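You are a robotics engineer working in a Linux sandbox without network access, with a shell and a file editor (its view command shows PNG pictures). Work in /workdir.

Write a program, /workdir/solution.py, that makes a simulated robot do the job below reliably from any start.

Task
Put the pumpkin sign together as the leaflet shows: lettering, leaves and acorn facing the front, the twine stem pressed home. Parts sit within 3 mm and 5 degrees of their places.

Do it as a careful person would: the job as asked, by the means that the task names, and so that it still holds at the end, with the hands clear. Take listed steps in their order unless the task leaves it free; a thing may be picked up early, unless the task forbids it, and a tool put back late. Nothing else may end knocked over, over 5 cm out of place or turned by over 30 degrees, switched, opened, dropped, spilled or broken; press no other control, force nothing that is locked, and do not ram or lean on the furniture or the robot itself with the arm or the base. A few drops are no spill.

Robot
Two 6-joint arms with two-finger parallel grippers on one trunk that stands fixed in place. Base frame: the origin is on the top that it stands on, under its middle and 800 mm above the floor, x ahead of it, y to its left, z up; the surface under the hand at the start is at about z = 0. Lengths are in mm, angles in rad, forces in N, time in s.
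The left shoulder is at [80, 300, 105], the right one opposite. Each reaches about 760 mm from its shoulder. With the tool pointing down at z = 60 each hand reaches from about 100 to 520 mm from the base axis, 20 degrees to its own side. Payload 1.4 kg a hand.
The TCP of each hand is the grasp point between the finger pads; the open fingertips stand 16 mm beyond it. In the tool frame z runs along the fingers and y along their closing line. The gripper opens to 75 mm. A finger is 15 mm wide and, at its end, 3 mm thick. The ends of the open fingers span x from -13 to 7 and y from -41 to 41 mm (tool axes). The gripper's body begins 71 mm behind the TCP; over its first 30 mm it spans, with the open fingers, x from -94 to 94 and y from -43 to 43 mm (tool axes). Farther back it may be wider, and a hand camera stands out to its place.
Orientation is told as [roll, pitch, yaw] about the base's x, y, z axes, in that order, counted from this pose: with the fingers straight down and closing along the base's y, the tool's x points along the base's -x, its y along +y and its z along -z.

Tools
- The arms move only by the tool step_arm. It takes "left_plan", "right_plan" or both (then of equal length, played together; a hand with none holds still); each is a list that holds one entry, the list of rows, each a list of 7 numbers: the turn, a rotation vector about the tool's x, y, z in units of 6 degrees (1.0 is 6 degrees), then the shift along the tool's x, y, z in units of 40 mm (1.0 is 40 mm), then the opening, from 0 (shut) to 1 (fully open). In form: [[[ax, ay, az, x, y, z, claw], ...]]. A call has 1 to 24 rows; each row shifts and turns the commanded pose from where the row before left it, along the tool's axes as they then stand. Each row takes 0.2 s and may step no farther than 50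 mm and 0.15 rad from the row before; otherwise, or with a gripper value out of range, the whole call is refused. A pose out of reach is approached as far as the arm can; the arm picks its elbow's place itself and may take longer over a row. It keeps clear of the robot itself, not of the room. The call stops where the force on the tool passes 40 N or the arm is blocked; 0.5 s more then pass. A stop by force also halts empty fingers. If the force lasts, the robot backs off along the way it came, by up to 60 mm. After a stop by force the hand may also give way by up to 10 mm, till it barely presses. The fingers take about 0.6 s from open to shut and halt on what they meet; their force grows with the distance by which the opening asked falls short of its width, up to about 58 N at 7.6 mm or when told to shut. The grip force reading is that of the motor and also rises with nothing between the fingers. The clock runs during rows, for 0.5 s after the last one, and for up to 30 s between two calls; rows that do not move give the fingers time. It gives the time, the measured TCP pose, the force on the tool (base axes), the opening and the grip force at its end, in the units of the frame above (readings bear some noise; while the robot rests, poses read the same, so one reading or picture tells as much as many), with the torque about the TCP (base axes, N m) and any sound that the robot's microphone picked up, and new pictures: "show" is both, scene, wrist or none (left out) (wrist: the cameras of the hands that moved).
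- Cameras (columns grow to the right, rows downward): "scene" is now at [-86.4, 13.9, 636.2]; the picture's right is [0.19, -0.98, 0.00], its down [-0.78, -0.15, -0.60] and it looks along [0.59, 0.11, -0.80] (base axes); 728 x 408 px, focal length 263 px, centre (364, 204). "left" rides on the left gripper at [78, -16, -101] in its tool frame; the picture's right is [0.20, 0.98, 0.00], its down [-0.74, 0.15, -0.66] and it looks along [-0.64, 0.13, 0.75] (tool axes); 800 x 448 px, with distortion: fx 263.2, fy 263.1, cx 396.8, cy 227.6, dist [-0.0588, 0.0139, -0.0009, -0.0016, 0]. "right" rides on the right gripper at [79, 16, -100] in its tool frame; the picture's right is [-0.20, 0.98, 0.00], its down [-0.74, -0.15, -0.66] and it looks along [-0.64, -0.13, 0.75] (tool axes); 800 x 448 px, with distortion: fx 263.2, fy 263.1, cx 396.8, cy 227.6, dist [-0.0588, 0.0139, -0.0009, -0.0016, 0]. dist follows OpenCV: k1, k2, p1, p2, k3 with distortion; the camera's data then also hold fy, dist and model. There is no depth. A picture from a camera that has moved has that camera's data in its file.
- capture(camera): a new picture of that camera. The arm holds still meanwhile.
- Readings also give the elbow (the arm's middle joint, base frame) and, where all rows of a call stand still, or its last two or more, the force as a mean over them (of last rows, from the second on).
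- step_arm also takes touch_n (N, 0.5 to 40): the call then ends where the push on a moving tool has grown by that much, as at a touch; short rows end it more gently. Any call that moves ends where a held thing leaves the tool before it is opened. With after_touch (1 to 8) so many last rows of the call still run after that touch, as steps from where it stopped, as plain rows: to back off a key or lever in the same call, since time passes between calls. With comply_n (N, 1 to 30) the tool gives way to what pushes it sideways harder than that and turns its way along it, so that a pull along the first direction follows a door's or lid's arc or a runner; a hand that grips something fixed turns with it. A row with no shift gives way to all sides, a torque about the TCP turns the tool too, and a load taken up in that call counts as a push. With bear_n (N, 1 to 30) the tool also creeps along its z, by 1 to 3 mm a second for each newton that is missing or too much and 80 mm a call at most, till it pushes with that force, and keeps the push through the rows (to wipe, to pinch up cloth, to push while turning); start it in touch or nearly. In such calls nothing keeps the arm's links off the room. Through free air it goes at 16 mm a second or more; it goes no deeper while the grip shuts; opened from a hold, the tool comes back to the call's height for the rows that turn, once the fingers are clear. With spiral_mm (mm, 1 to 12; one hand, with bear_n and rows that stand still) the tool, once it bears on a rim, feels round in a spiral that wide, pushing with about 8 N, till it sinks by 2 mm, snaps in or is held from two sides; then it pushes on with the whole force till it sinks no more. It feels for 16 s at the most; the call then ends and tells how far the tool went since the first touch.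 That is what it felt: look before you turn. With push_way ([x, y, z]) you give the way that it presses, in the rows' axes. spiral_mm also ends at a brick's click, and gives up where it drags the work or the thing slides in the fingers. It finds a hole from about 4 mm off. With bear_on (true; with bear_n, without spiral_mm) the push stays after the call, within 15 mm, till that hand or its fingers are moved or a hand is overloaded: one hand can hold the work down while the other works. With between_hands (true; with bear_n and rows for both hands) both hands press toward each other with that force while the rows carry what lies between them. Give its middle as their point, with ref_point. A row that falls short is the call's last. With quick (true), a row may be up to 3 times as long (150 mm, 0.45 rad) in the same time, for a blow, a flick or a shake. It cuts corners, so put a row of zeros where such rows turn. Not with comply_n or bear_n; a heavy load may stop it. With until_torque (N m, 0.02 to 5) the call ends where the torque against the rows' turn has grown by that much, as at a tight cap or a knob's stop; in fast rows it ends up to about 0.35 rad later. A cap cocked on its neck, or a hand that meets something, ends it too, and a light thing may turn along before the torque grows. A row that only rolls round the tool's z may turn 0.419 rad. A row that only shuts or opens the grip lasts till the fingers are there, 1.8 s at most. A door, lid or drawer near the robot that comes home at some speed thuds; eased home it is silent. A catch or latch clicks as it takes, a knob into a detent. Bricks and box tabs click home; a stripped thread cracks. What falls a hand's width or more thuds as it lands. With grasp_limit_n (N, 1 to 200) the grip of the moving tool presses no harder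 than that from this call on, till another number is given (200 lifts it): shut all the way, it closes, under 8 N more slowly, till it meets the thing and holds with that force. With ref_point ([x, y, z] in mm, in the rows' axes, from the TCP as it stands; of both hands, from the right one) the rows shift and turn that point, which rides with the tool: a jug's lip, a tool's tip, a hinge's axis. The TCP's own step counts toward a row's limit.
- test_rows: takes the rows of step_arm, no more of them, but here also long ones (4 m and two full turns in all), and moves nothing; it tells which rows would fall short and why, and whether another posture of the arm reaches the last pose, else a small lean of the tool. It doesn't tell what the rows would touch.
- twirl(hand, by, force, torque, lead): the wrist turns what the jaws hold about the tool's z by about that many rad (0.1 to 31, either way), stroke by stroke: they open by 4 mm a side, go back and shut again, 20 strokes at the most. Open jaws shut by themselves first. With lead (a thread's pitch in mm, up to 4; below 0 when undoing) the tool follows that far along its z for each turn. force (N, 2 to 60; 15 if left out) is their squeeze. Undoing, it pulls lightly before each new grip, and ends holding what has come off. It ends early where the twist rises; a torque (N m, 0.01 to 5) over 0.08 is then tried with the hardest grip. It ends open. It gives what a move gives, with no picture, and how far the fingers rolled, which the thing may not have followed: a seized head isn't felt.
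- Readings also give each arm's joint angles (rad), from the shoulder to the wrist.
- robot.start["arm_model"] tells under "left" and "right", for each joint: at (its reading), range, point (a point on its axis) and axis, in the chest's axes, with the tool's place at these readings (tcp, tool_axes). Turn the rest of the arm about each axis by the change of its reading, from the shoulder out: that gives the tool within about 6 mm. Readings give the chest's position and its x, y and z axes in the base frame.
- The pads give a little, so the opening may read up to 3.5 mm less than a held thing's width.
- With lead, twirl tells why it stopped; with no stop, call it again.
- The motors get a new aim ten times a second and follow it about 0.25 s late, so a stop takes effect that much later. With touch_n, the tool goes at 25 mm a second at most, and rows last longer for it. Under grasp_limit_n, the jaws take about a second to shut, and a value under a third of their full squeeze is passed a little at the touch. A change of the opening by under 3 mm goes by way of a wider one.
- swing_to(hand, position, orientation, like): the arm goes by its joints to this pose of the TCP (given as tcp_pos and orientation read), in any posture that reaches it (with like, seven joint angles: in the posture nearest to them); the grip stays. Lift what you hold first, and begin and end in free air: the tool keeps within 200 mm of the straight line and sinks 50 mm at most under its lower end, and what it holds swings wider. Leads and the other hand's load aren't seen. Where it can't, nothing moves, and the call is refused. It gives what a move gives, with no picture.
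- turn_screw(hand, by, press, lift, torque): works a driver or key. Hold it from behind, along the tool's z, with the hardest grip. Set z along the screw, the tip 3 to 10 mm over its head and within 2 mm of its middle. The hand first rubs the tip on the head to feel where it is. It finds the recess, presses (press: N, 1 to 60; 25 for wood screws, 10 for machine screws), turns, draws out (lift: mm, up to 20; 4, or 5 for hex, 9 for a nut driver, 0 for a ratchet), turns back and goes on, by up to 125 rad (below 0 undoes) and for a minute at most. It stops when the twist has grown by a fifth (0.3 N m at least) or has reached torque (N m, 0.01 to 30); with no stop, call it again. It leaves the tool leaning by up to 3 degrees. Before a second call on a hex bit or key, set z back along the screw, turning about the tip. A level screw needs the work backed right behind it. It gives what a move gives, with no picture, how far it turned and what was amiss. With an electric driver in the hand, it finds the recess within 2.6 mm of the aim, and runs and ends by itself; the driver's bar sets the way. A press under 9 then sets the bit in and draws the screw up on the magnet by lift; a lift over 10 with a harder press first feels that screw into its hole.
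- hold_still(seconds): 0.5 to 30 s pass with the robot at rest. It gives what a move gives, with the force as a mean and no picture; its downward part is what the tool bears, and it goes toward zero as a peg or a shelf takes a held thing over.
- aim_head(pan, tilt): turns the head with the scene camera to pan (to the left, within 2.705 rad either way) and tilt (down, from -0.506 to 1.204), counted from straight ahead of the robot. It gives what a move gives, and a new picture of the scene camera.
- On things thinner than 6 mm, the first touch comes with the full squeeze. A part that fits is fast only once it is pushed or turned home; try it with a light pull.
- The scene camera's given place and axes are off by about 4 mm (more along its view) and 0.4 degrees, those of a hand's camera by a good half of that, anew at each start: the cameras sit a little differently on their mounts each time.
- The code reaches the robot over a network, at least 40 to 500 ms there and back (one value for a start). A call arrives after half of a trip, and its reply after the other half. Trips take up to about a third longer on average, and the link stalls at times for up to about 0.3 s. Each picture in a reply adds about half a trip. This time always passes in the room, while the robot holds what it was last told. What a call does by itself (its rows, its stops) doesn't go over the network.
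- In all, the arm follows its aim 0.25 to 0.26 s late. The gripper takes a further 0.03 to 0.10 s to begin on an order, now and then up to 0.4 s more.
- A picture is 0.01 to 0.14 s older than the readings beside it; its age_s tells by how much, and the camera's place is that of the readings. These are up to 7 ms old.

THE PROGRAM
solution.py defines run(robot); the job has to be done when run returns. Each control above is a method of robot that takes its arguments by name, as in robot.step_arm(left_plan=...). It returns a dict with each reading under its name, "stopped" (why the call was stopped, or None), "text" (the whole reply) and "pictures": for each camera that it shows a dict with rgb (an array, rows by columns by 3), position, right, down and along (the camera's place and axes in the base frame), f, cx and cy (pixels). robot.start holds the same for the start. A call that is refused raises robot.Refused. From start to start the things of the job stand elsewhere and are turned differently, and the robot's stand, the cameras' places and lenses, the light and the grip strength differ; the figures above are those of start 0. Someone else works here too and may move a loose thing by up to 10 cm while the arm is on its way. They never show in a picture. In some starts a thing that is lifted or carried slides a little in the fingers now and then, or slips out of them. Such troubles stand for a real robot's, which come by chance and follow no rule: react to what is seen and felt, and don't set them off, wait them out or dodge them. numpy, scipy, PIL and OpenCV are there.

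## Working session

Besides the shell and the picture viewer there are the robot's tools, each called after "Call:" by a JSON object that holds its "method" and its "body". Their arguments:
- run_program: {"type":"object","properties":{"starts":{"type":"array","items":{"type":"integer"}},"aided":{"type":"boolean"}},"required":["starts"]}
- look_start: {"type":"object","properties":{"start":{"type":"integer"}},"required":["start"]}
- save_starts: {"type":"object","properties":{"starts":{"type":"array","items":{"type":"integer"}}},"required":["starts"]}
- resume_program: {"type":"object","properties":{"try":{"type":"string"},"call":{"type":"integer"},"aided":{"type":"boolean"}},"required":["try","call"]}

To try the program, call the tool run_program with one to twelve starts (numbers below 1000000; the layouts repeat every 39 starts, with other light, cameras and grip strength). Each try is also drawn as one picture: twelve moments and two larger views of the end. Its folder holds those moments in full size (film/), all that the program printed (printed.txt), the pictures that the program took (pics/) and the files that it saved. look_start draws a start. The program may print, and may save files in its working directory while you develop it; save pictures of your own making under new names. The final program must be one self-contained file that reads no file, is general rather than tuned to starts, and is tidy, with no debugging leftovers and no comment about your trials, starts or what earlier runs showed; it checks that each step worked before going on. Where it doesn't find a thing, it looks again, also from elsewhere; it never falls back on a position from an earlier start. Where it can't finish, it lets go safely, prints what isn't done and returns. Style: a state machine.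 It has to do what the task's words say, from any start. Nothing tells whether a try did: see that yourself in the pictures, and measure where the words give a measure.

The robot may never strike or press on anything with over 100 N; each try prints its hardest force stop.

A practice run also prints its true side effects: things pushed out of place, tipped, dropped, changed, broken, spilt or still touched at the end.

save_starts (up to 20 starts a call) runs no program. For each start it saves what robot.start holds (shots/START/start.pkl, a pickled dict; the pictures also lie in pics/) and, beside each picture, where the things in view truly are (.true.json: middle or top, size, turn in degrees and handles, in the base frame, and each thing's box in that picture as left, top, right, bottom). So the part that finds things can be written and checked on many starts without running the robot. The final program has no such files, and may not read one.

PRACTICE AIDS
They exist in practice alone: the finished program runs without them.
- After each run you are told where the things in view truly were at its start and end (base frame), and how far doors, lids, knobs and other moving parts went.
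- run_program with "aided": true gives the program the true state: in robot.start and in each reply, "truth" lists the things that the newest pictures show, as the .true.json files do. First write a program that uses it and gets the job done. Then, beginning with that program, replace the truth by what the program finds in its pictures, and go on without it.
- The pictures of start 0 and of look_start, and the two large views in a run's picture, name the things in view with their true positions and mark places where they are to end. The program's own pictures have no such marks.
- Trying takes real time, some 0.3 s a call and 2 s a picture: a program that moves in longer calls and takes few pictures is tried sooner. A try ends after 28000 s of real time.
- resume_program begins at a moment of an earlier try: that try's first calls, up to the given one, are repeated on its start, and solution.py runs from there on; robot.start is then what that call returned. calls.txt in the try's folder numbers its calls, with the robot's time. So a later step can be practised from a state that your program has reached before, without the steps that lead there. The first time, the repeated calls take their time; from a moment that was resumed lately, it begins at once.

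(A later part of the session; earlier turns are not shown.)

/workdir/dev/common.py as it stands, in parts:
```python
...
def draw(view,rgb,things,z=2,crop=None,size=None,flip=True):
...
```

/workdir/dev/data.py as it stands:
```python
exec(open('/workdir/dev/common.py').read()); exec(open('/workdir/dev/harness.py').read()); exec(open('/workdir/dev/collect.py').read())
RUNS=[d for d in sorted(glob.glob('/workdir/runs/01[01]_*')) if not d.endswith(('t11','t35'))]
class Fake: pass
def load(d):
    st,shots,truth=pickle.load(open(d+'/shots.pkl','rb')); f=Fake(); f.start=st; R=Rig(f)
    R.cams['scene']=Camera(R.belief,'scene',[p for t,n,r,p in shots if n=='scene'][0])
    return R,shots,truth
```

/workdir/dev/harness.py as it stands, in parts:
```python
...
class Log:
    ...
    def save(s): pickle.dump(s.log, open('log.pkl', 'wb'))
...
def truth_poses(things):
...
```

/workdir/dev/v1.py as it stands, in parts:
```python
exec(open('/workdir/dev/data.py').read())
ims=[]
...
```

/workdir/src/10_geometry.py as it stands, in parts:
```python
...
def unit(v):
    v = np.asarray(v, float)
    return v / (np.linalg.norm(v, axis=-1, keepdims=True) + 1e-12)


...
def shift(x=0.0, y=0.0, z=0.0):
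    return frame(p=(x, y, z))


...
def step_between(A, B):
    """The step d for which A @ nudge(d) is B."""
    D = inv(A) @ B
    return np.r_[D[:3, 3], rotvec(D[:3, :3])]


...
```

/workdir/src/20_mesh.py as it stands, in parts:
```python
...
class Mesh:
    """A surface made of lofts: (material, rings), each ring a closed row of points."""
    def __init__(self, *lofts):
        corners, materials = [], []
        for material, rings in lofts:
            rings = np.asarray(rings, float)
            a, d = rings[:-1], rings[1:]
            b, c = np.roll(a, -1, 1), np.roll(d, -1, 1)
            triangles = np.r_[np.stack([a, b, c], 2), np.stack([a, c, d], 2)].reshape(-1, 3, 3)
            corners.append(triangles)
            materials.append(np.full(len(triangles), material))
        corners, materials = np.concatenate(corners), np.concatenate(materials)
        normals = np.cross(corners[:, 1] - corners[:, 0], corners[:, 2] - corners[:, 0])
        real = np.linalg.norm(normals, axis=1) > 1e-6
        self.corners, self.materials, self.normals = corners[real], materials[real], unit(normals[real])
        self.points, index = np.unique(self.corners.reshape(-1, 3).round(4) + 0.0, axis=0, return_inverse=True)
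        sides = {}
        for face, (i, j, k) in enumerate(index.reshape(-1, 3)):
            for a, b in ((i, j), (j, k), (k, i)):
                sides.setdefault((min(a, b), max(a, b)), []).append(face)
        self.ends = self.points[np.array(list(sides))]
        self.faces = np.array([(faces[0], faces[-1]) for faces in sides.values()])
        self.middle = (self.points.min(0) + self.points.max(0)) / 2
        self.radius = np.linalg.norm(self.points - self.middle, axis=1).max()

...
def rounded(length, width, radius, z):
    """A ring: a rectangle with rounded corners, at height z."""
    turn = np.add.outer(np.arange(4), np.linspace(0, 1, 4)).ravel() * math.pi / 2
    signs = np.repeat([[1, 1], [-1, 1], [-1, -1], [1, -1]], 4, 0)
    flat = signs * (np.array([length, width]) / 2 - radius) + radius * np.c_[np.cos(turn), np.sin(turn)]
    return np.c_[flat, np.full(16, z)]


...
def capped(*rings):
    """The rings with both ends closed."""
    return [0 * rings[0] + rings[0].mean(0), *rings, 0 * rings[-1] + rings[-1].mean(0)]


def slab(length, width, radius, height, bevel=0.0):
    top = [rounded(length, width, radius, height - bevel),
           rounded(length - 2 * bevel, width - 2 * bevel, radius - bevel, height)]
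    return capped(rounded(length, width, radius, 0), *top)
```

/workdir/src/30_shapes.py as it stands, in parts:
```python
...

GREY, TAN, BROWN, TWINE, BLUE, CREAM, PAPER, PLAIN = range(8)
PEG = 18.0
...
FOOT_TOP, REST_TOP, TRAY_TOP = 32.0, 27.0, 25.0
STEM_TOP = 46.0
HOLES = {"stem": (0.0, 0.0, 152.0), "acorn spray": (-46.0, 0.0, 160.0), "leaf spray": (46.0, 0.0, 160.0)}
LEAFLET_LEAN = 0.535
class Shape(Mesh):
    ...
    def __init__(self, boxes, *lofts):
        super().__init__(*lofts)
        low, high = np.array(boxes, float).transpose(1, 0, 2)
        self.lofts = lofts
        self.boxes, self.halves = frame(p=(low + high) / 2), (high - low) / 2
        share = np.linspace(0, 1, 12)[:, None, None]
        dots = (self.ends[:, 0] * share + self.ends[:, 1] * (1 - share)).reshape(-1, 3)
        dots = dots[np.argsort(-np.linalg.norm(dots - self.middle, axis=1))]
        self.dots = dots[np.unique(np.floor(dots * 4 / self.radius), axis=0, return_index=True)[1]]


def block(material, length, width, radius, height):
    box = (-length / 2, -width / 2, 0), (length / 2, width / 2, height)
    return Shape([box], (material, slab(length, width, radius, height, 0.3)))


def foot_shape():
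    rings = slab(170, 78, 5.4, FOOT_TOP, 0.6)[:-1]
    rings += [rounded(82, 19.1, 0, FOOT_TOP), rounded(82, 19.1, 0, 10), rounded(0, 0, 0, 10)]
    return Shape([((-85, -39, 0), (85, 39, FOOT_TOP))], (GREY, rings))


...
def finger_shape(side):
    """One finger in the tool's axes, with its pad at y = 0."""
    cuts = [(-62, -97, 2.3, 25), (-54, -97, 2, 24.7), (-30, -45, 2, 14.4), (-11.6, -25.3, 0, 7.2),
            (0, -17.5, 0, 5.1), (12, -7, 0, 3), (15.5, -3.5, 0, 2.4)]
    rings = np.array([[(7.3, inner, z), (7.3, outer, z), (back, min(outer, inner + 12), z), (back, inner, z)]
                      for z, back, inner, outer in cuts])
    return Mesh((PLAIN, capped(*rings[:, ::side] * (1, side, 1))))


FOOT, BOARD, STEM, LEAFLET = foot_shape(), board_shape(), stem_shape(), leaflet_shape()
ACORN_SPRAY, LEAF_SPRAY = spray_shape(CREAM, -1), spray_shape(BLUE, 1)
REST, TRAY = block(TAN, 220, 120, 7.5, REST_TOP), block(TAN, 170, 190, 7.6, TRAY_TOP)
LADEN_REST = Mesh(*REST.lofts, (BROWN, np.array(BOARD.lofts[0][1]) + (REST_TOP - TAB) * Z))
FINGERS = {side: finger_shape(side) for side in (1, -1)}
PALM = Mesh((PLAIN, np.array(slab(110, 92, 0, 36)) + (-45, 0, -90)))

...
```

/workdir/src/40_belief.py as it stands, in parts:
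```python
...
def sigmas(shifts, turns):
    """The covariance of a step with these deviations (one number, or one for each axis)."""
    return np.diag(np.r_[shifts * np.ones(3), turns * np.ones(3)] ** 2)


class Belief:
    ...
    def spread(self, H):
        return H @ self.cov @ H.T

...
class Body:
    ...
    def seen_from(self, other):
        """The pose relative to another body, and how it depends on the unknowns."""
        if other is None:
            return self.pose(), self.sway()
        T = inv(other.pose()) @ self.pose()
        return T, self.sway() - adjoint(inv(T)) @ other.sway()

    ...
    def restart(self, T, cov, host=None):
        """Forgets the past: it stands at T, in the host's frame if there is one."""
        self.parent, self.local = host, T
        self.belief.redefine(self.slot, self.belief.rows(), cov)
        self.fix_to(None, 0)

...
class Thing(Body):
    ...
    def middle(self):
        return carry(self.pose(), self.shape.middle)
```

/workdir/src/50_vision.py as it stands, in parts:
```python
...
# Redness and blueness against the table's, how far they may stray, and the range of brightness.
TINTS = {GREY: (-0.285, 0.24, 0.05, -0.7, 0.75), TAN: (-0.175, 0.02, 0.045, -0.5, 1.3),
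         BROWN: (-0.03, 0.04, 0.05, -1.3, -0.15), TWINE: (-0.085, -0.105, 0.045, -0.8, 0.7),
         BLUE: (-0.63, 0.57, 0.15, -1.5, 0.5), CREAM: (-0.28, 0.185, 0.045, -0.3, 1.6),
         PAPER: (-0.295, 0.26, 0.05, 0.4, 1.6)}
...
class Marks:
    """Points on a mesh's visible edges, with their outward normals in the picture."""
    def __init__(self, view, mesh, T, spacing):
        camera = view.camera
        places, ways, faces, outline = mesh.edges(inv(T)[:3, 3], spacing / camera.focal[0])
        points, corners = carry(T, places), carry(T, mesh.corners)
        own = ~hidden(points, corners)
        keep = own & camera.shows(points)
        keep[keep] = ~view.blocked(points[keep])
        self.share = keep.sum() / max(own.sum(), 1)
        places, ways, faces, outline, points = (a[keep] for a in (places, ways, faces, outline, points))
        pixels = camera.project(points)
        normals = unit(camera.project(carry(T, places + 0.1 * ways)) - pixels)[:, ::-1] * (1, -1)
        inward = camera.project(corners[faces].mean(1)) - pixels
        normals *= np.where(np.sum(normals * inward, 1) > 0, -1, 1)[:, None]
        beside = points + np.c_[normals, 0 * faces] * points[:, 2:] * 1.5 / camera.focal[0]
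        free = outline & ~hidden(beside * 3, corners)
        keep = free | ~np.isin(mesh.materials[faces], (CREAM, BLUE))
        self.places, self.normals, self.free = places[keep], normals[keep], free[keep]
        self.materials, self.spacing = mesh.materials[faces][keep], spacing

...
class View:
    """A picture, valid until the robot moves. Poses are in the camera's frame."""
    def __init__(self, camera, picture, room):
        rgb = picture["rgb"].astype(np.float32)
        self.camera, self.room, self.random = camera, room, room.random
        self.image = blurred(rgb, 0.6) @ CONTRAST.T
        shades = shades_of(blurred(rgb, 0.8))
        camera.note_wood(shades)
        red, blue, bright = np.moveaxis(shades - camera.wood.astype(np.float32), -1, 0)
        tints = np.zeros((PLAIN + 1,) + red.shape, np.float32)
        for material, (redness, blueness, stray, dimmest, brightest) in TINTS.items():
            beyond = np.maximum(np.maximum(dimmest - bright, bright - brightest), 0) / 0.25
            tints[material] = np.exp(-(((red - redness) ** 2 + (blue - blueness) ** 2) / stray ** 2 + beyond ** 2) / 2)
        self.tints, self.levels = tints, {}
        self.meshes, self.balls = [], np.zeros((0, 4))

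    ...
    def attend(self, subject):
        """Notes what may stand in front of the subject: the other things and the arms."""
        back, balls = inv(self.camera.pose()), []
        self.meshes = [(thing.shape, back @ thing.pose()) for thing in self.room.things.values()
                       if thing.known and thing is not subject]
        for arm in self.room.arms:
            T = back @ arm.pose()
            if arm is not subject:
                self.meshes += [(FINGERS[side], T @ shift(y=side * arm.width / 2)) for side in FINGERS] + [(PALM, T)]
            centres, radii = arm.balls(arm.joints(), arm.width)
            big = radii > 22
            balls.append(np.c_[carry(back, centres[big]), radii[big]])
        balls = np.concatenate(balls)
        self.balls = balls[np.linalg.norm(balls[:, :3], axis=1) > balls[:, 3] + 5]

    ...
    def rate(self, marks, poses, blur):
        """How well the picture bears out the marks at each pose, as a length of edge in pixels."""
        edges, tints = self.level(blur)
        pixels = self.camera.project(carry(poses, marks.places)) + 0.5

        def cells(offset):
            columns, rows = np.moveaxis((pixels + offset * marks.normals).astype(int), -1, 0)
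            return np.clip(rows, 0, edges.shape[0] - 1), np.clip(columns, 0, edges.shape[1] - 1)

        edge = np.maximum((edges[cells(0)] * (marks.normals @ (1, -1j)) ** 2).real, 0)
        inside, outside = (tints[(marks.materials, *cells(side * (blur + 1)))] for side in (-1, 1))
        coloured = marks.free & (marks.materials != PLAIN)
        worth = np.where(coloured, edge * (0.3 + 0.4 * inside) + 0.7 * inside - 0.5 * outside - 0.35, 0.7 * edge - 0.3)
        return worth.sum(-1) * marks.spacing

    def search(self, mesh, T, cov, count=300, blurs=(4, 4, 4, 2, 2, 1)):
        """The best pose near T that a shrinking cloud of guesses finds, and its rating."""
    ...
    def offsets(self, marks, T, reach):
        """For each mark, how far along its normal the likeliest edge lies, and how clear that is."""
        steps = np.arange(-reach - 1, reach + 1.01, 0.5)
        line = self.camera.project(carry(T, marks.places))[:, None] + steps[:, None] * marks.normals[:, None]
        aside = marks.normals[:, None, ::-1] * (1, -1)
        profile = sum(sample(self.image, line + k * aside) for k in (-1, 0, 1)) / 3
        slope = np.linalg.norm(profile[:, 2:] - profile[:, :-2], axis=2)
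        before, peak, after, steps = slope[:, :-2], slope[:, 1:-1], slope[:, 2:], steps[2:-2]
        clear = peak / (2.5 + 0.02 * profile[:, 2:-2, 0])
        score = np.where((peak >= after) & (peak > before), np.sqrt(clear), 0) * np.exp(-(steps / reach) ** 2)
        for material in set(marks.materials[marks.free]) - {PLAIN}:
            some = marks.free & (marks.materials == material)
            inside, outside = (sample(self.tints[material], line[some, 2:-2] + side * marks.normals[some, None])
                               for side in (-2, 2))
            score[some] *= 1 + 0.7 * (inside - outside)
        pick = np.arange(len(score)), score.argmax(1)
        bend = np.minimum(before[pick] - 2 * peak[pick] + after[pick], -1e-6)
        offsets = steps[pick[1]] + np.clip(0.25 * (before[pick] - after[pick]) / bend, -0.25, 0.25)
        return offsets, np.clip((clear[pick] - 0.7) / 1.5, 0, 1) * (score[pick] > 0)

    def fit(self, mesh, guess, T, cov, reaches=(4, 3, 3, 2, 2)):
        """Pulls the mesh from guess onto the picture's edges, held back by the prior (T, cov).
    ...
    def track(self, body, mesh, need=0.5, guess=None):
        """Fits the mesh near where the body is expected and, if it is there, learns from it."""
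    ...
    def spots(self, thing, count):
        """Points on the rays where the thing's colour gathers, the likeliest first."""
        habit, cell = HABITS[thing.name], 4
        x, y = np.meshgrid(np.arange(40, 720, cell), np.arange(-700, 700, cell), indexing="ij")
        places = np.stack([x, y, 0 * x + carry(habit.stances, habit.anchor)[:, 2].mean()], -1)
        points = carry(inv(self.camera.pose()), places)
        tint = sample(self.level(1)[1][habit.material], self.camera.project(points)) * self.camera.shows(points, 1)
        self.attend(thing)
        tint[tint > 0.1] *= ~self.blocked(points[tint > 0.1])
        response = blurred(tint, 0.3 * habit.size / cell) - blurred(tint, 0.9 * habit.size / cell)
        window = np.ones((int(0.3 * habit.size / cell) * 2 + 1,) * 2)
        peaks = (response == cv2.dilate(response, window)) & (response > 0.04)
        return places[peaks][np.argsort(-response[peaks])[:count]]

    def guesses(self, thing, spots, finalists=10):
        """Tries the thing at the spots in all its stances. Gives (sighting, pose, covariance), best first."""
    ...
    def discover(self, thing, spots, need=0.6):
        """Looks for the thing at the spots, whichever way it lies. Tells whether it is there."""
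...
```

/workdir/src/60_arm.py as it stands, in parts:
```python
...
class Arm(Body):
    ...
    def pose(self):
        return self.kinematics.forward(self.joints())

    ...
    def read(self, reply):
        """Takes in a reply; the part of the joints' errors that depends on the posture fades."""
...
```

View /workdir/v/a.jpg

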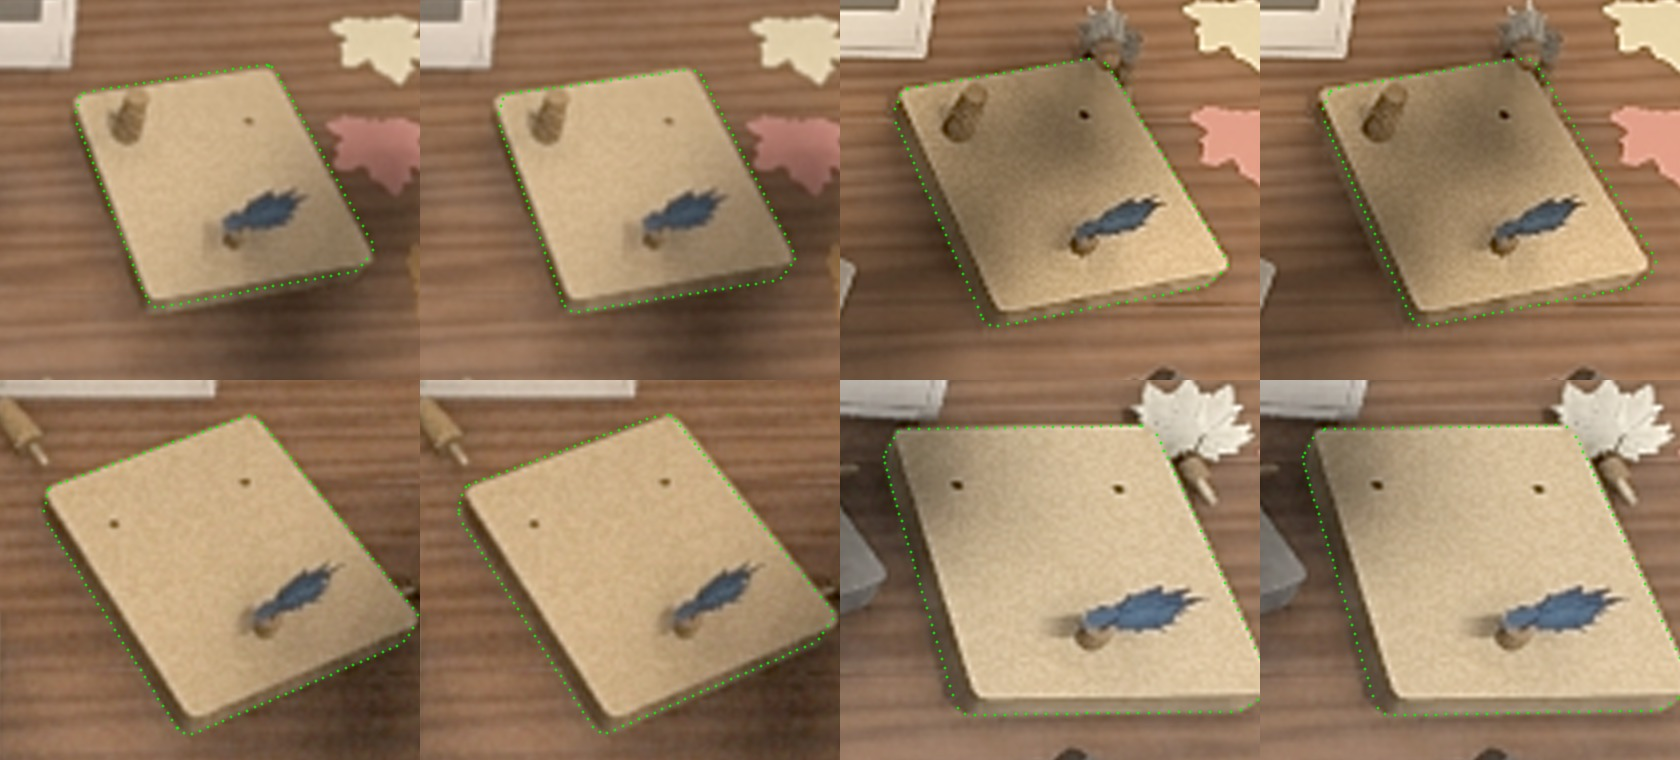

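```bash
cd /workdir && python - <<'E'
s=open('src/20_mesh.py').read()
s=s[:s.index('def slab')]+'''def slab(length, width, radius, height):
    return capped(rounded(length, width, radius, 0), rounded(length, width, radius, height))
'''
open('src/20_mesh.py','w').write(s)
s=open('src/30_shapes.py').read()
s=s.replace("radius, height, 0.3)","radius, height)").replace("slab(170, 78, 5.4, FOOT_TOP, 0.6)","slab(169.7, 77.7, 5.4, FOOT_TOP)")
s=s.replace('''LADEN_REST''','''LADEN_REST''').replace('''

def foot_shape''','''

def foot_shape''')
s=s.replace('''FOOT, BOARD, STEM, LEAFLET =''','''def finger_pair(width):
    """The front parts of both fingers, which a hand's own camera sees."""
    return Mesh(*((PLAIN, np.array(FINGERS[side].lofts[0][1][2:]) + side * width / 2 * Y) for side in FINGERS))


FOOT, BOARD, STEM, LEAFLET =''')
s=s.replace("        self.lofts = lofts\n","")
open('src/30_shapes.py','w').write(s)
s=open('src/20_mesh.py').read()
s=s.replace("        corners, materials = [], []\n","        self.lofts, corners, materials = lofts, [], []\n")
open('src/20_mesh.py','w').write(s)
s=open('src/50_vision.py').read()
s=s.replace("TAN: (-0.175, 0.02, 0.045, -0.5, 1.3)","TAN: (-0.17, 0.015, 0.05, -1.0, 1.3)").replace("GREY: (-0.285, 0.24, 0.05, -0.7, 0.75)","GREY: (-0.28, 0.235, 0.055, -0.9, 0.75)")
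open('src/50_vision.py','w').write(s)
E
cat > dev/v3.py <<'E'
exec(open('/workdir/dev/data.py').read())
ims=[]
for d in RUNS:
    if sys.argv[1:] and d.split('start')[1] not in sys.argv[1:]: continue
    R,shots,truth=load(d); P=truth_poses(truth.values()); TH=R.things; line=d[-3:]; t0=time.time()
    def tr(v,n,need=.5):
        t=TH[n]; s=v.track(t,t.shape,need) if t.known else None
        return ' %s:%s'%(n[:2],'%.2f/%.2f'%(s.support,s.rating/s.length) if s else '--')
    for tag,n,r,p in shots:
        for a in R.arms: a.read(r)
        c=R.cams[n]; v=View(c,p,R.room)
        if tag=='open':
            s=v.track(c.parent,finger_pair(c.parent.width)); line+=' F%s'%('%.2f'%s.support if s else '--')
        elif tag=='survey':
            for name in('foot','tray','rest','leaflet'): v.discover(TH[name],v.spots(TH[name],3))
            b=TH['board']; b.restart(shift(z=7),sigmas((1,.5,.5),(.02,.005,.01)),TH['rest']); b.known=True; line+=tr(v,'board')
            spots={}
            for name in('leaf spray','acorn spray','stem'):
                spots[name]=sp=v.spots(TH[name],8); tc=np.array([t for k,t in truth.items() if k.endswith(name)][0]['centre'])
                ray=unit(sp-c.pose()[:3,3]); dist=np.linalg.norm(np.cross(ray,tc-c.pose()[:3,3]),axis=1); k=int(dist.argmin()) if len(sp) else -1
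                line+=' %s#%d/%d(%.0f)'%(name[:2],k,len(sp),dist[k] if k>=0 else 0)
        else:
            line+=' |'
            for name in('tray','foot','rest','board'):
                t=TH[name]; v.attend(t)
                if t.known and Marks(v,t.shape,t.seen_from(c)[0],4).share>.3: line+=tr(v,name)
            if tag in spots:
                t=TH[tag]
                if t.known: line+=tr(v,tag).upper()
                else:
                    sp=v.spots(t,4); tc=np.array([t for k,t in truth.items() if k.endswith(tag)][0]['centre']); sp=sp[np.linalg.norm((sp-tc)[:,:2],axis=1)<50][:1]
                    ok=v.discover(t,sp); line+=' %s?%d'%(tag[:2].upper(),ok)
                    if ok: line+=tr(v,tag).upper()
                ims.append(draw(v,p['rgb'],TH.values(),1.5,P[tag][:3,3]+[0,0,20],(270,230))); cv2.putText(ims[-1],d[-3:],(3,14),0,.5,(255,255,0))
    print(line,'%.0fs'%(time.time()-t0))
    print('    ',' '.join('%s%s'%(n[:2],(TH[n].pose()-P[n])[:3,3].round()) for n in('foot','tray','board','leaf spray') if TH[n].known), [ (TH[n].middle()-[t for k,t in truth.items() if k.endswith(n)][0]['centre']).round().tolist() for n in('stem','acorn spray') if TH[n].known])
save(grid_(ims,8))
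E
python dev/v3.py
```

```text
t19 F-- F-- bo:0.91/0.21 le#0/2(10) ac#1/8(9) st#2/8(38) | tr:0.98/0.55 | tr:0.94/0.41 AC?1 AC:0.90/0.53 | tr:0.80/0.25 fo:0.96/0.30 AC:0.76/0.34 8s
     fo[ 4. -1.  0.] tr[ 4. -1. -0.] bo[ 5. -1.  0.] [[2.0, -1.0, 3.0]]
rt4 F-- F-- bo:0.93/0.20 le#1/2(2) ac#4/8(8) st#0/8(169) | tr:0.96/0.49 | tr:0.97/0.39 fo:0.98/0.37 re:0.91/0.36 bo:0.93/0.23 AC?1 AC:0.84/0.51 | tr:0.93/0.27 re:0.80/0.27 bo:0.91/0.21 AC:0.69/0.36 8s
     fo[-5.  3. -0.] tr[-1.  2.  0.] bo[-6.  4.  0.] [[-4.0, 1.0, 2.0]]
rt1 F-- F-- bo:0.84/0.17 le#1/3(7) ac#3/8(9) st#0/8(50) | tr:0.95/0.61 | tr:1.00/0.41 AC?1 AC:0.87/0.54 | re:0.75/0.26 AC:0.83/0.38 | tr:1.00/0.51 fo:0.95/0.28 ST?0 | tr:0.99/0.59 LE?1 LE:0.88/0.48 | tr:0.97/0.29 fo:0.91/0.56 re:0.99/0.67 bo:0.87/0.13 | bo:0.88/0.17 13s
     fo[-8. -3. -0.] tr[-7. -3. -0.] bo[-8. -1.  0.] le[-6. -4.  0.] [[-6.0, -1.0, -0.0]]
t20 F-- F-- bo:0.90/0.21 le#0/1(3) ac#7/8(142) st#4/8(28) | tr:0.97/0.59 | AC?1 AC:0.87/0.38 | AC:-- | tr:1.00/0.63 ST?0 | tr:0.96/0.48 LE?0 | tr:0.93/0.35 fo:0.94/0.57 | bo:0.94/0.22 9s
     fo[-2. -1.  0.] tr[-4. -2.  0.] bo[ 1. -2.  0.] [[-4.0, -7.0, 3.0]]
t26 F-- F0.53 bo:0.93/0.24 le#0/2(6) ac#2/8(12) st#0/8(3) | tr:0.98/0.51 | tr:1.00/0.35 AC?1 AC:0.85/0.57 | re:1.00/0.30 AC:0.84/0.52 | tr:1.00/0.39 ST?1 ST:0.83/0.33 | tr:0.97/0.49 LE?1 LE:0.89/0.39 | tr:0.98/0.32 fo:0.98/0.62 | re:0.90/0.36 bo:0.84/0.09 12s
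     fo[-14.  -4.   0.] tr[-15.  -5.   0.] bo[-13.  -4.   0.] le[-15.  -5.   1.] [[-15.0, -4.0, 1.0], [-15.0, -4.0, 1.0]]
t27 F-- F-- bo:0.87/0.19 le#0/1(5) ac#2/8(6) st#0/8(8) | tr:0.97/0.61 fo:0.98/0.55 re:0.83/0.26 bo:0.86/0.10 | tr:0.95/0.56 AC?1 AC:0.84/0.32 | tr:0.83/0.32 fo:0.85/0.24 AC:-- | tr:0.95/0.53 re:0.96/0.39 bo:0.95/0.20 ST?1 ST:0.77/0.35 | tr:0.95/0.55 fo:0.91/0.45 re:0.93/0.43 bo:0.90/0.13 LE?0 | tr:0.99/0.47 fo:0.97/0.66 | tr:0.91/0.20 fo:0.96/0.27 bo:0.80/0.17 11s
     fo[ 6.  5. -0.] tr[8. 4. 0.] bo[5. 6. 1.] [[7.0, 5.0, 2.0], [6.0, 3.0, 3.0]]
t33 F-- F-- bo:0.88/0.20 le#1/2(5) ac#6/8(86) st#0/8(105) | tr:0.85/0.54 | AC?0 | AC?0 | tr:0.96/0.64 fo:0.97/0.34 re:0.90/0.28 bo:0.82/0.20 ST?0 | tr:0.92/0.50 fo:0.98/0.34 re:0.82/0.32 bo:0.84/0.16 LE?1 LE:0.89/0.47 | tr:0.81/0.35 fo:0.97/0.59 re:0.93/0.34 bo:0.87/0.19 | bo:0.80/0.09 15s
     fo[ 6.  4. -0.] tr[10.  6.  0.] bo[1. 8. 0.] le[11.  6. -0.] []
rt6 F-- F-- bo:0.91/0.26 le#1/2(10) ac#0/8(12) st#4/8(39) | tr:0.98/0.47 fo:0.94/0.48 re:0.92/0.34 | fo:0.92/0.37 AC?1 AC:0.91/0.54 | fo:0.90/0.32 re:1.00/0.32 bo:0.91/0.20 AC:0.84/0.56 | fo:0.93/0.30 ST?0 | tr:1.00/0.52 fo:0.90/0.46 re:0.95/0.41 LE?0 | fo:0.85/0.50 re:0.95/0.39 | fo:0.94/0.38 re:0.92/0.36 bo:0.92/0.19 10s
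     fo[9. 3. 0.] tr[ 8.  2. -0.] bo[10.  4.  1.] [[9.0, 1.0, 1.0]]
rt8 F-- F-- bo:0.91/0.19 le#1/2(11) ac#4/8(130) st#0/8(8) | tr:0.98/0.61 | AC?0 | tr:0.70/0.24 re:-- bo:0.89/0.08 AC?0 | ST?1 ST:0.83/0.45 | tr:0.96/0.62 LE?1 LE:0.89/0.34 | tr:0.93/0.45 fo:0.98/0.62 re:0.91/0.40 bo:-- | bo:0.88/0.11 11s
     fo[ 5. -0. -0.] tr[ 3. -1. -0.] bo[6. 0. 0.] le[ 4. -1. -0.] [[4.0, -2.0, 2.0]]
rt9 F-- F-- bo:0.92/0.27 le#0/4(6) ac#0/8(10) st#0/8(13) | tr:0.99/0.72 fo:0.96/0.43 re:0.98/0.45 bo:0.88/0.11 | tr:0.98/0.57 AC?1 AC:0.85/0.56 | AC:0.81/0.49 | tr:0.99/0.42 ST?1 ST:0.86/0.32 | tr:0.94/0.54 LE?0 | fo:0.96/0.57 re:0.91/0.49 bo:0.83/0.12 | bo:0.85/0.19 10s
     fo[9. 1. 0.] tr[12.  1.  0.] bo[ 6.  1. -0.] [[11.0, 3.0, -2.0], [12.0, 1.0, 1.0]]
```

View /workdir/v/a.jpg

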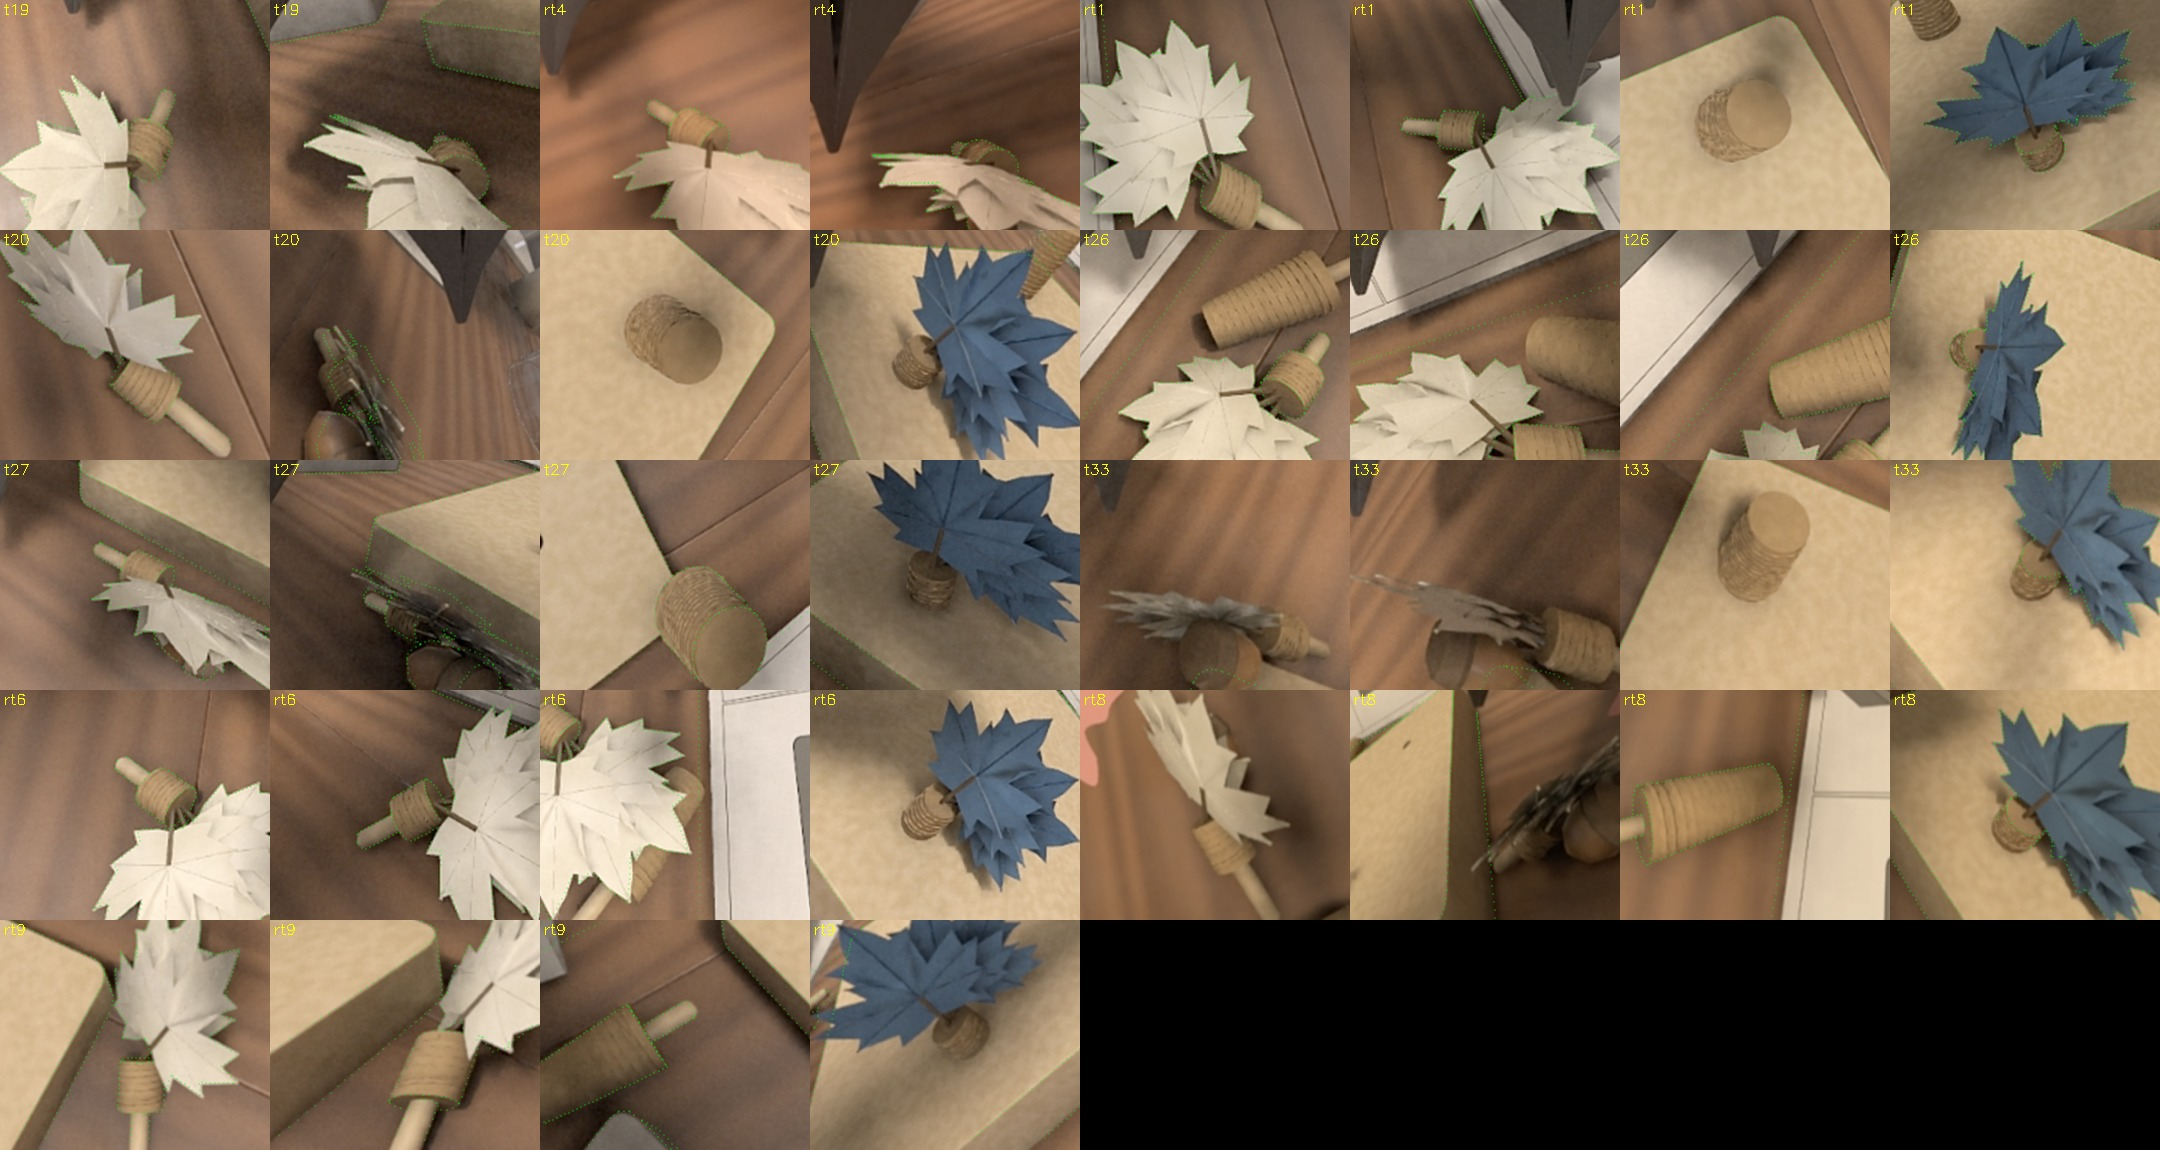

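```bash
cd /workdir && sed -i 's/0 \* x + carry(habit.stances, habit.anchor)\[:, 2\].mean()\], -1)/0 * x + carry(habit.stances, habit.anchor)[:, 2].max()], -1)/' src/50_vision.py && python - <<'E'
exec(open('/workdir/dev/data.py').read())
ims=[]
for d in RUNS[:2]:
    R,shots,truth=load(d)
    for tag,n,r,p in shots[:2]:
        for a in R.arms: a.read(r)
        c=R.cams[n]; v=View(c,p,R.room); a=c.parent; m=finger_pair(a.width); v.attend(a); T,H=a.seen_from(c); cov=R.belief.spread(H)+sigmas(.1,.001)
        g=v.search(m,T,cov); s=v.fit(m,g[0],T,cov); print(g[1],s[3:],step_between(T,s.pose))
        ims.append(draw(v,p['rgb'],[(m,s.pose)],2)[250:700,380:1220])
save(grid_(ims,2))
E
```

```text
-20.664899212538803 (np.float32(0.44495606), -7.030102570497675, 1509.0, np.float64(1.0)) [ 2.955 -0.054 -3.028  0.001  0.002 -0.001]
34.771785120376094 (np.float32(0.5281651), 51.55481496894604, 1443.0, np.float64(1.0)) [-3.411  0.897  0.347 -0.001 -0.006  0.001]
39.807643847475966 (np.float32(0.51701486), 51.26138216139346, 1491.0, np.float64(1.0)) [ 0.874 -0.759 -2.505  0.001 -0.003 -0.002]
62.70552129788504 (np.float32(0.4694708), 75.17780430662592, 1482.0, np.float64(1.0)) [-0.815  0.201 -2.113  0.002 -0.002  0.001]
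```

View /workdir/v/a.jpg

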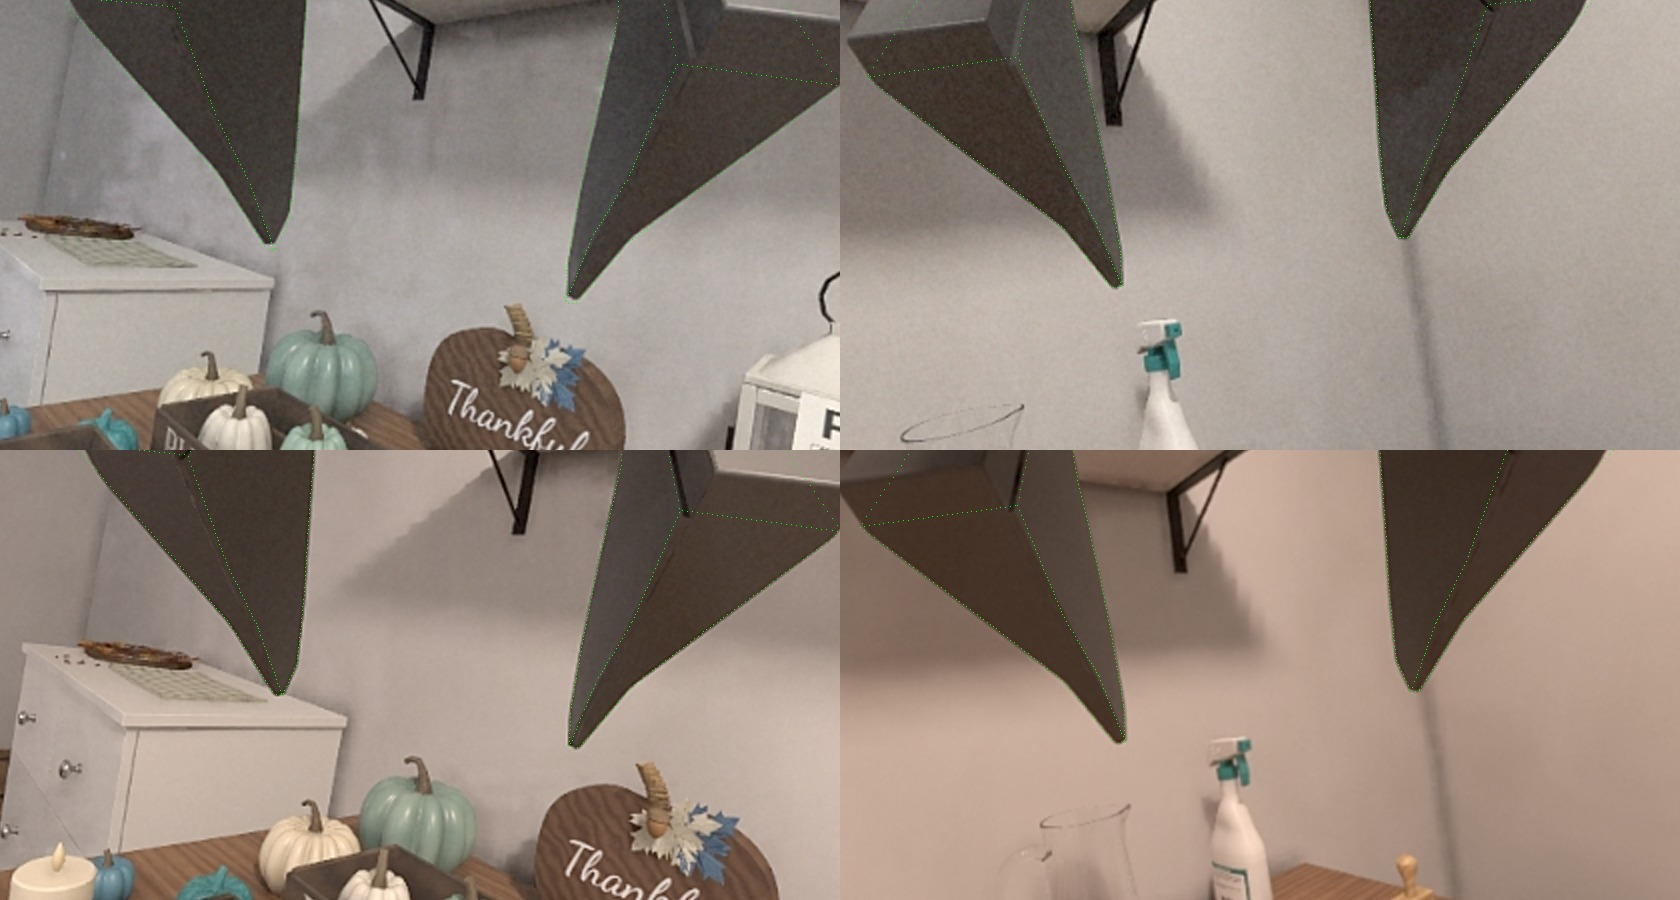

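```bash
cd /workdir && python - <<'E'
s=open('src/30_shapes.py').read()
s=s.replace("GREY, TAN, BROWN, TWINE, BLUE, CREAM, PAPER, PLAIN = range(8)","GREY, TAN, BROWN, TWINE, BLUE, CREAM, PAPER, PLAIN, DARK = range(9)")
s=s.replace("return Mesh((PLAIN, capped(*rings[:, ::side]","return Mesh((DARK, capped(*rings[:, ::side]")
s=s.replace('''    """The front parts of both fingers, which a hand's own camera sees."""
    return Mesh(*((PLAIN, np.array(FINGERS[side].lofts[0][1][2:]) + side''','''    return Mesh(*((DARK, np.array(FINGERS[side].lofts[0][1]) + side''')
s=s.replace("PALM = Mesh((PLAIN, np.array(slab(110, 92, 0, 36)) + (-45, 0, -90)))","PALM = Mesh((DARK, np.array(slab(110, 92, 0, 38)) + (-45, 0, -90)))")
open('src/30_shapes.py','w').write(s)
s=open('src/50_vision.py').read()
s=s.replace("(CREAM, BLUE))","(CREAM, BLUE, DARK))").replace("np.zeros((PLAIN + 1,)","np.zeros((DARK + 1,)").replace("(marks.materials != PLAIN)","(marks.materials < PLAIN)").replace("set(marks.materials[marks.free]) - {PLAIN}","set(marks.materials[marks.free]) & set(TINTS)")
s=s.replace('''            if arm is not subject:
                self.meshes += [(FINGERS[side], T @ shift(y=side * arm.width / 2)) for side in FINGERS] + [(PALM, T)]
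''','''            self.meshes.append((PALM, T))
            if arm is not subject:
                self.meshes += [(FINGERS[side], T @ shift(y=side * arm.width / 2)) for side in FINGERS]
''')
open('src/50_vision.py','w').write(s)
s=open('dev/v3.py').read()
s=s.replace("ok=v.discover(t,sp); line","g=v.guesses(t,sp); ok=v.discover(t,sp); line+='' if ok or not g else '(%.2f %.2f %.2f)'%(g[0][0].support,g[0][0].rating/g[0][0].length,g[0][0].share); line")
s=s.replace("                ims.append(","                if tag=='acorn spray' and t.known: up=t.pose()[2]\n                ims.append(").replace("    print('    ',","    print('    ',up.round(2),").replace("t0=time.time()","t0=time.time(); up=np.zeros(1)")
s=s.replace("line+=tr(v,name)","line+=tr(v,name)[:4+2*(tr(v,name)[-1]=='-')] if 0 else (lambda x:x if x[-1]=='-' else '')(tr(v,name))")
open('dev/v3.py','w').write(s)
E
python dev/v3.py
```

```text
t19 F0.86 F0.88 bo:0.91/0.21 le#0/2(10) ac#2/8(8) st#0/8(6) | |(0.90 0.55 0.85) AC?0 | AC?0 10s
     [0.] fo[ 5. -1.  0.] tr[ 4. -1. -0.] bo[ 6. -1.  0.] []
rt4 F0.86 F0.85 bo:0.93/0.20 le#1/2(2) ac#3/8(6) st#0/8(10) | | AC?1 AC:0.87/0.50 | AC:0.70/0.39 21s
     [-0.64  0.71  0.3   9.65] fo[-4.  3. -0.] tr[-1.  2. -0.] bo[-5.  4.  0.] [[-4.0, 1.0, 2.0]]
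rt1 F0.87 F0.87 bo:0.84/0.17 le#1/2(7) ac#2/8(9) st#0/8(10) | | AC?1 AC:0.86/0.56 | AC:0.84/0.39 | ST?1 ST:0.89/0.40 | LE?1 LE:0.88/0.49 | | 23s
     [ 0.35  0.85  0.4  11.26] fo[-7. -3. -0.] tr[-6. -4. -0.] bo[-7. -2.  1.] le[-6. -4. -0.] [[-6.0, -4.0, -0.0], [-6.0, -2.0, 1.0]]
t20 F0.84 F0.87 bo:0.90/0.21 le#0/2(5) ac#5/8(201) st#1/8(3) | | AC?1 AC:0.85/0.36 | AC:-- | ST?1 ST:0.84/0.41 | LE?1 LE:0.88/0.44 | | 18s
     [-0.64  0.71  0.31  6.84] fo[-0. -1. -0.] tr[-2. -1. -0.] bo[ 2. -2.  0.] le[-2. -1. -0.] [[-3.0, -2.0, 4.0], [-4.0, -8.0, -1.0]]
t26 F0.86 F0.87 bo:0.93/0.24 le#0/2(4) ac#2/8(10) st#0/8(5) | | AC?1 AC:0.86/0.55 | AC:0.84/0.54 | ST?1 ST:0.83/0.32 | LE?1 LE:0.91/0.38 | | 16s
     [ 0.34  0.84  0.41 10.84] fo[-14.  -4.   0.] tr[-15.  -6.  -0.] bo[-11.  -5.   0.] le[-15.  -6.   1.] [[-15.0, -6.0, 1.0], [-14.0, -5.0, 0.0]]
t27 F0.85 F0.87 bo:0.87/0.19 le#0/2(5) ac#2/8(6) st#1/8(8) | | AC?1 AC:0.85/0.32 | AC:-- | ST?1 ST:0.77/0.32 | LE?1 LE:0.90/0.46 | | 19s
     [-0.65  0.7   0.3  10.02] fo[ 7.  5. -0.] tr[9. 4. 0.] bo[7. 6. 1.] le[10.  4. -0.] [[8.0, 5.0, 2.0], [7.0, 3.0, 3.0]]
t33 F0.85 F0.86 bo:0.88/0.20 le#1/2(6) ac#3/8(198) st#0/8(3) | | AC?0 | AC?0 | ST?1 ST:0.94/0.48 | LE?1 LE:0.90/0.46 | | 11s
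     [0.] fo[ 5.  4. -0.] tr[10.  6. -0.] bo[0. 8. 0.] le[11.  6. -0.] [[8.0, 6.0, 0.0]]
rt6 F0.84 F0.86 bo:0.91/0.26 le#1/3(11) ac#0/8(13) st#2/8(43) | | AC?1 AC:0.91/0.53 | AC:0.85/0.56 |(0.36 -0.10 0.27) ST?0 | LE?1 LE:0.91/0.41 | | 17s
     [ 0.3   0.86  0.41 10.85] fo[10.  2.  0.] tr[ 9.  1. -0.] bo[12.  3.  1.] le[8. 2. 0.] [[10.0, -0.0, 1.0]]
rt8 F0.84 F0.85 bo:0.91/0.19 le#1/2(9) ac#4/8(130) st#0/8(5) | |(0.85 0.41 0.98) AC?0 | re:-- AC?0 | ST?1 ST:0.84/0.45 | LE?1 LE:0.88/0.34 | | 15s
     [0.] fo[ 5. -0. -0.] tr[ 3. -1. -0.] bo[7. 1. 0.] le[ 4. -1. -0.] [[5.0, -2.0, 2.0]]
rt9 F0.86 F0.85 bo:0.92/0.27 le#2/3(7) ac#0/8(9) st#0/8(12) | | AC?1 AC:0.85/0.57 | AC:0.83/0.51 | ST?1 ST:0.86/0.32 | LE?1 LE:0.90/0.35 | | 16s
     [-0.64  0.71  0.29  8.51] fo[ 9.  1. -0.] tr[12.  1.  0.] bo[6. 1. 0.] le[13.  2. -0.] [[11.0, 3.0, -2.0], [13.0, 2.0, 1.0]]
```

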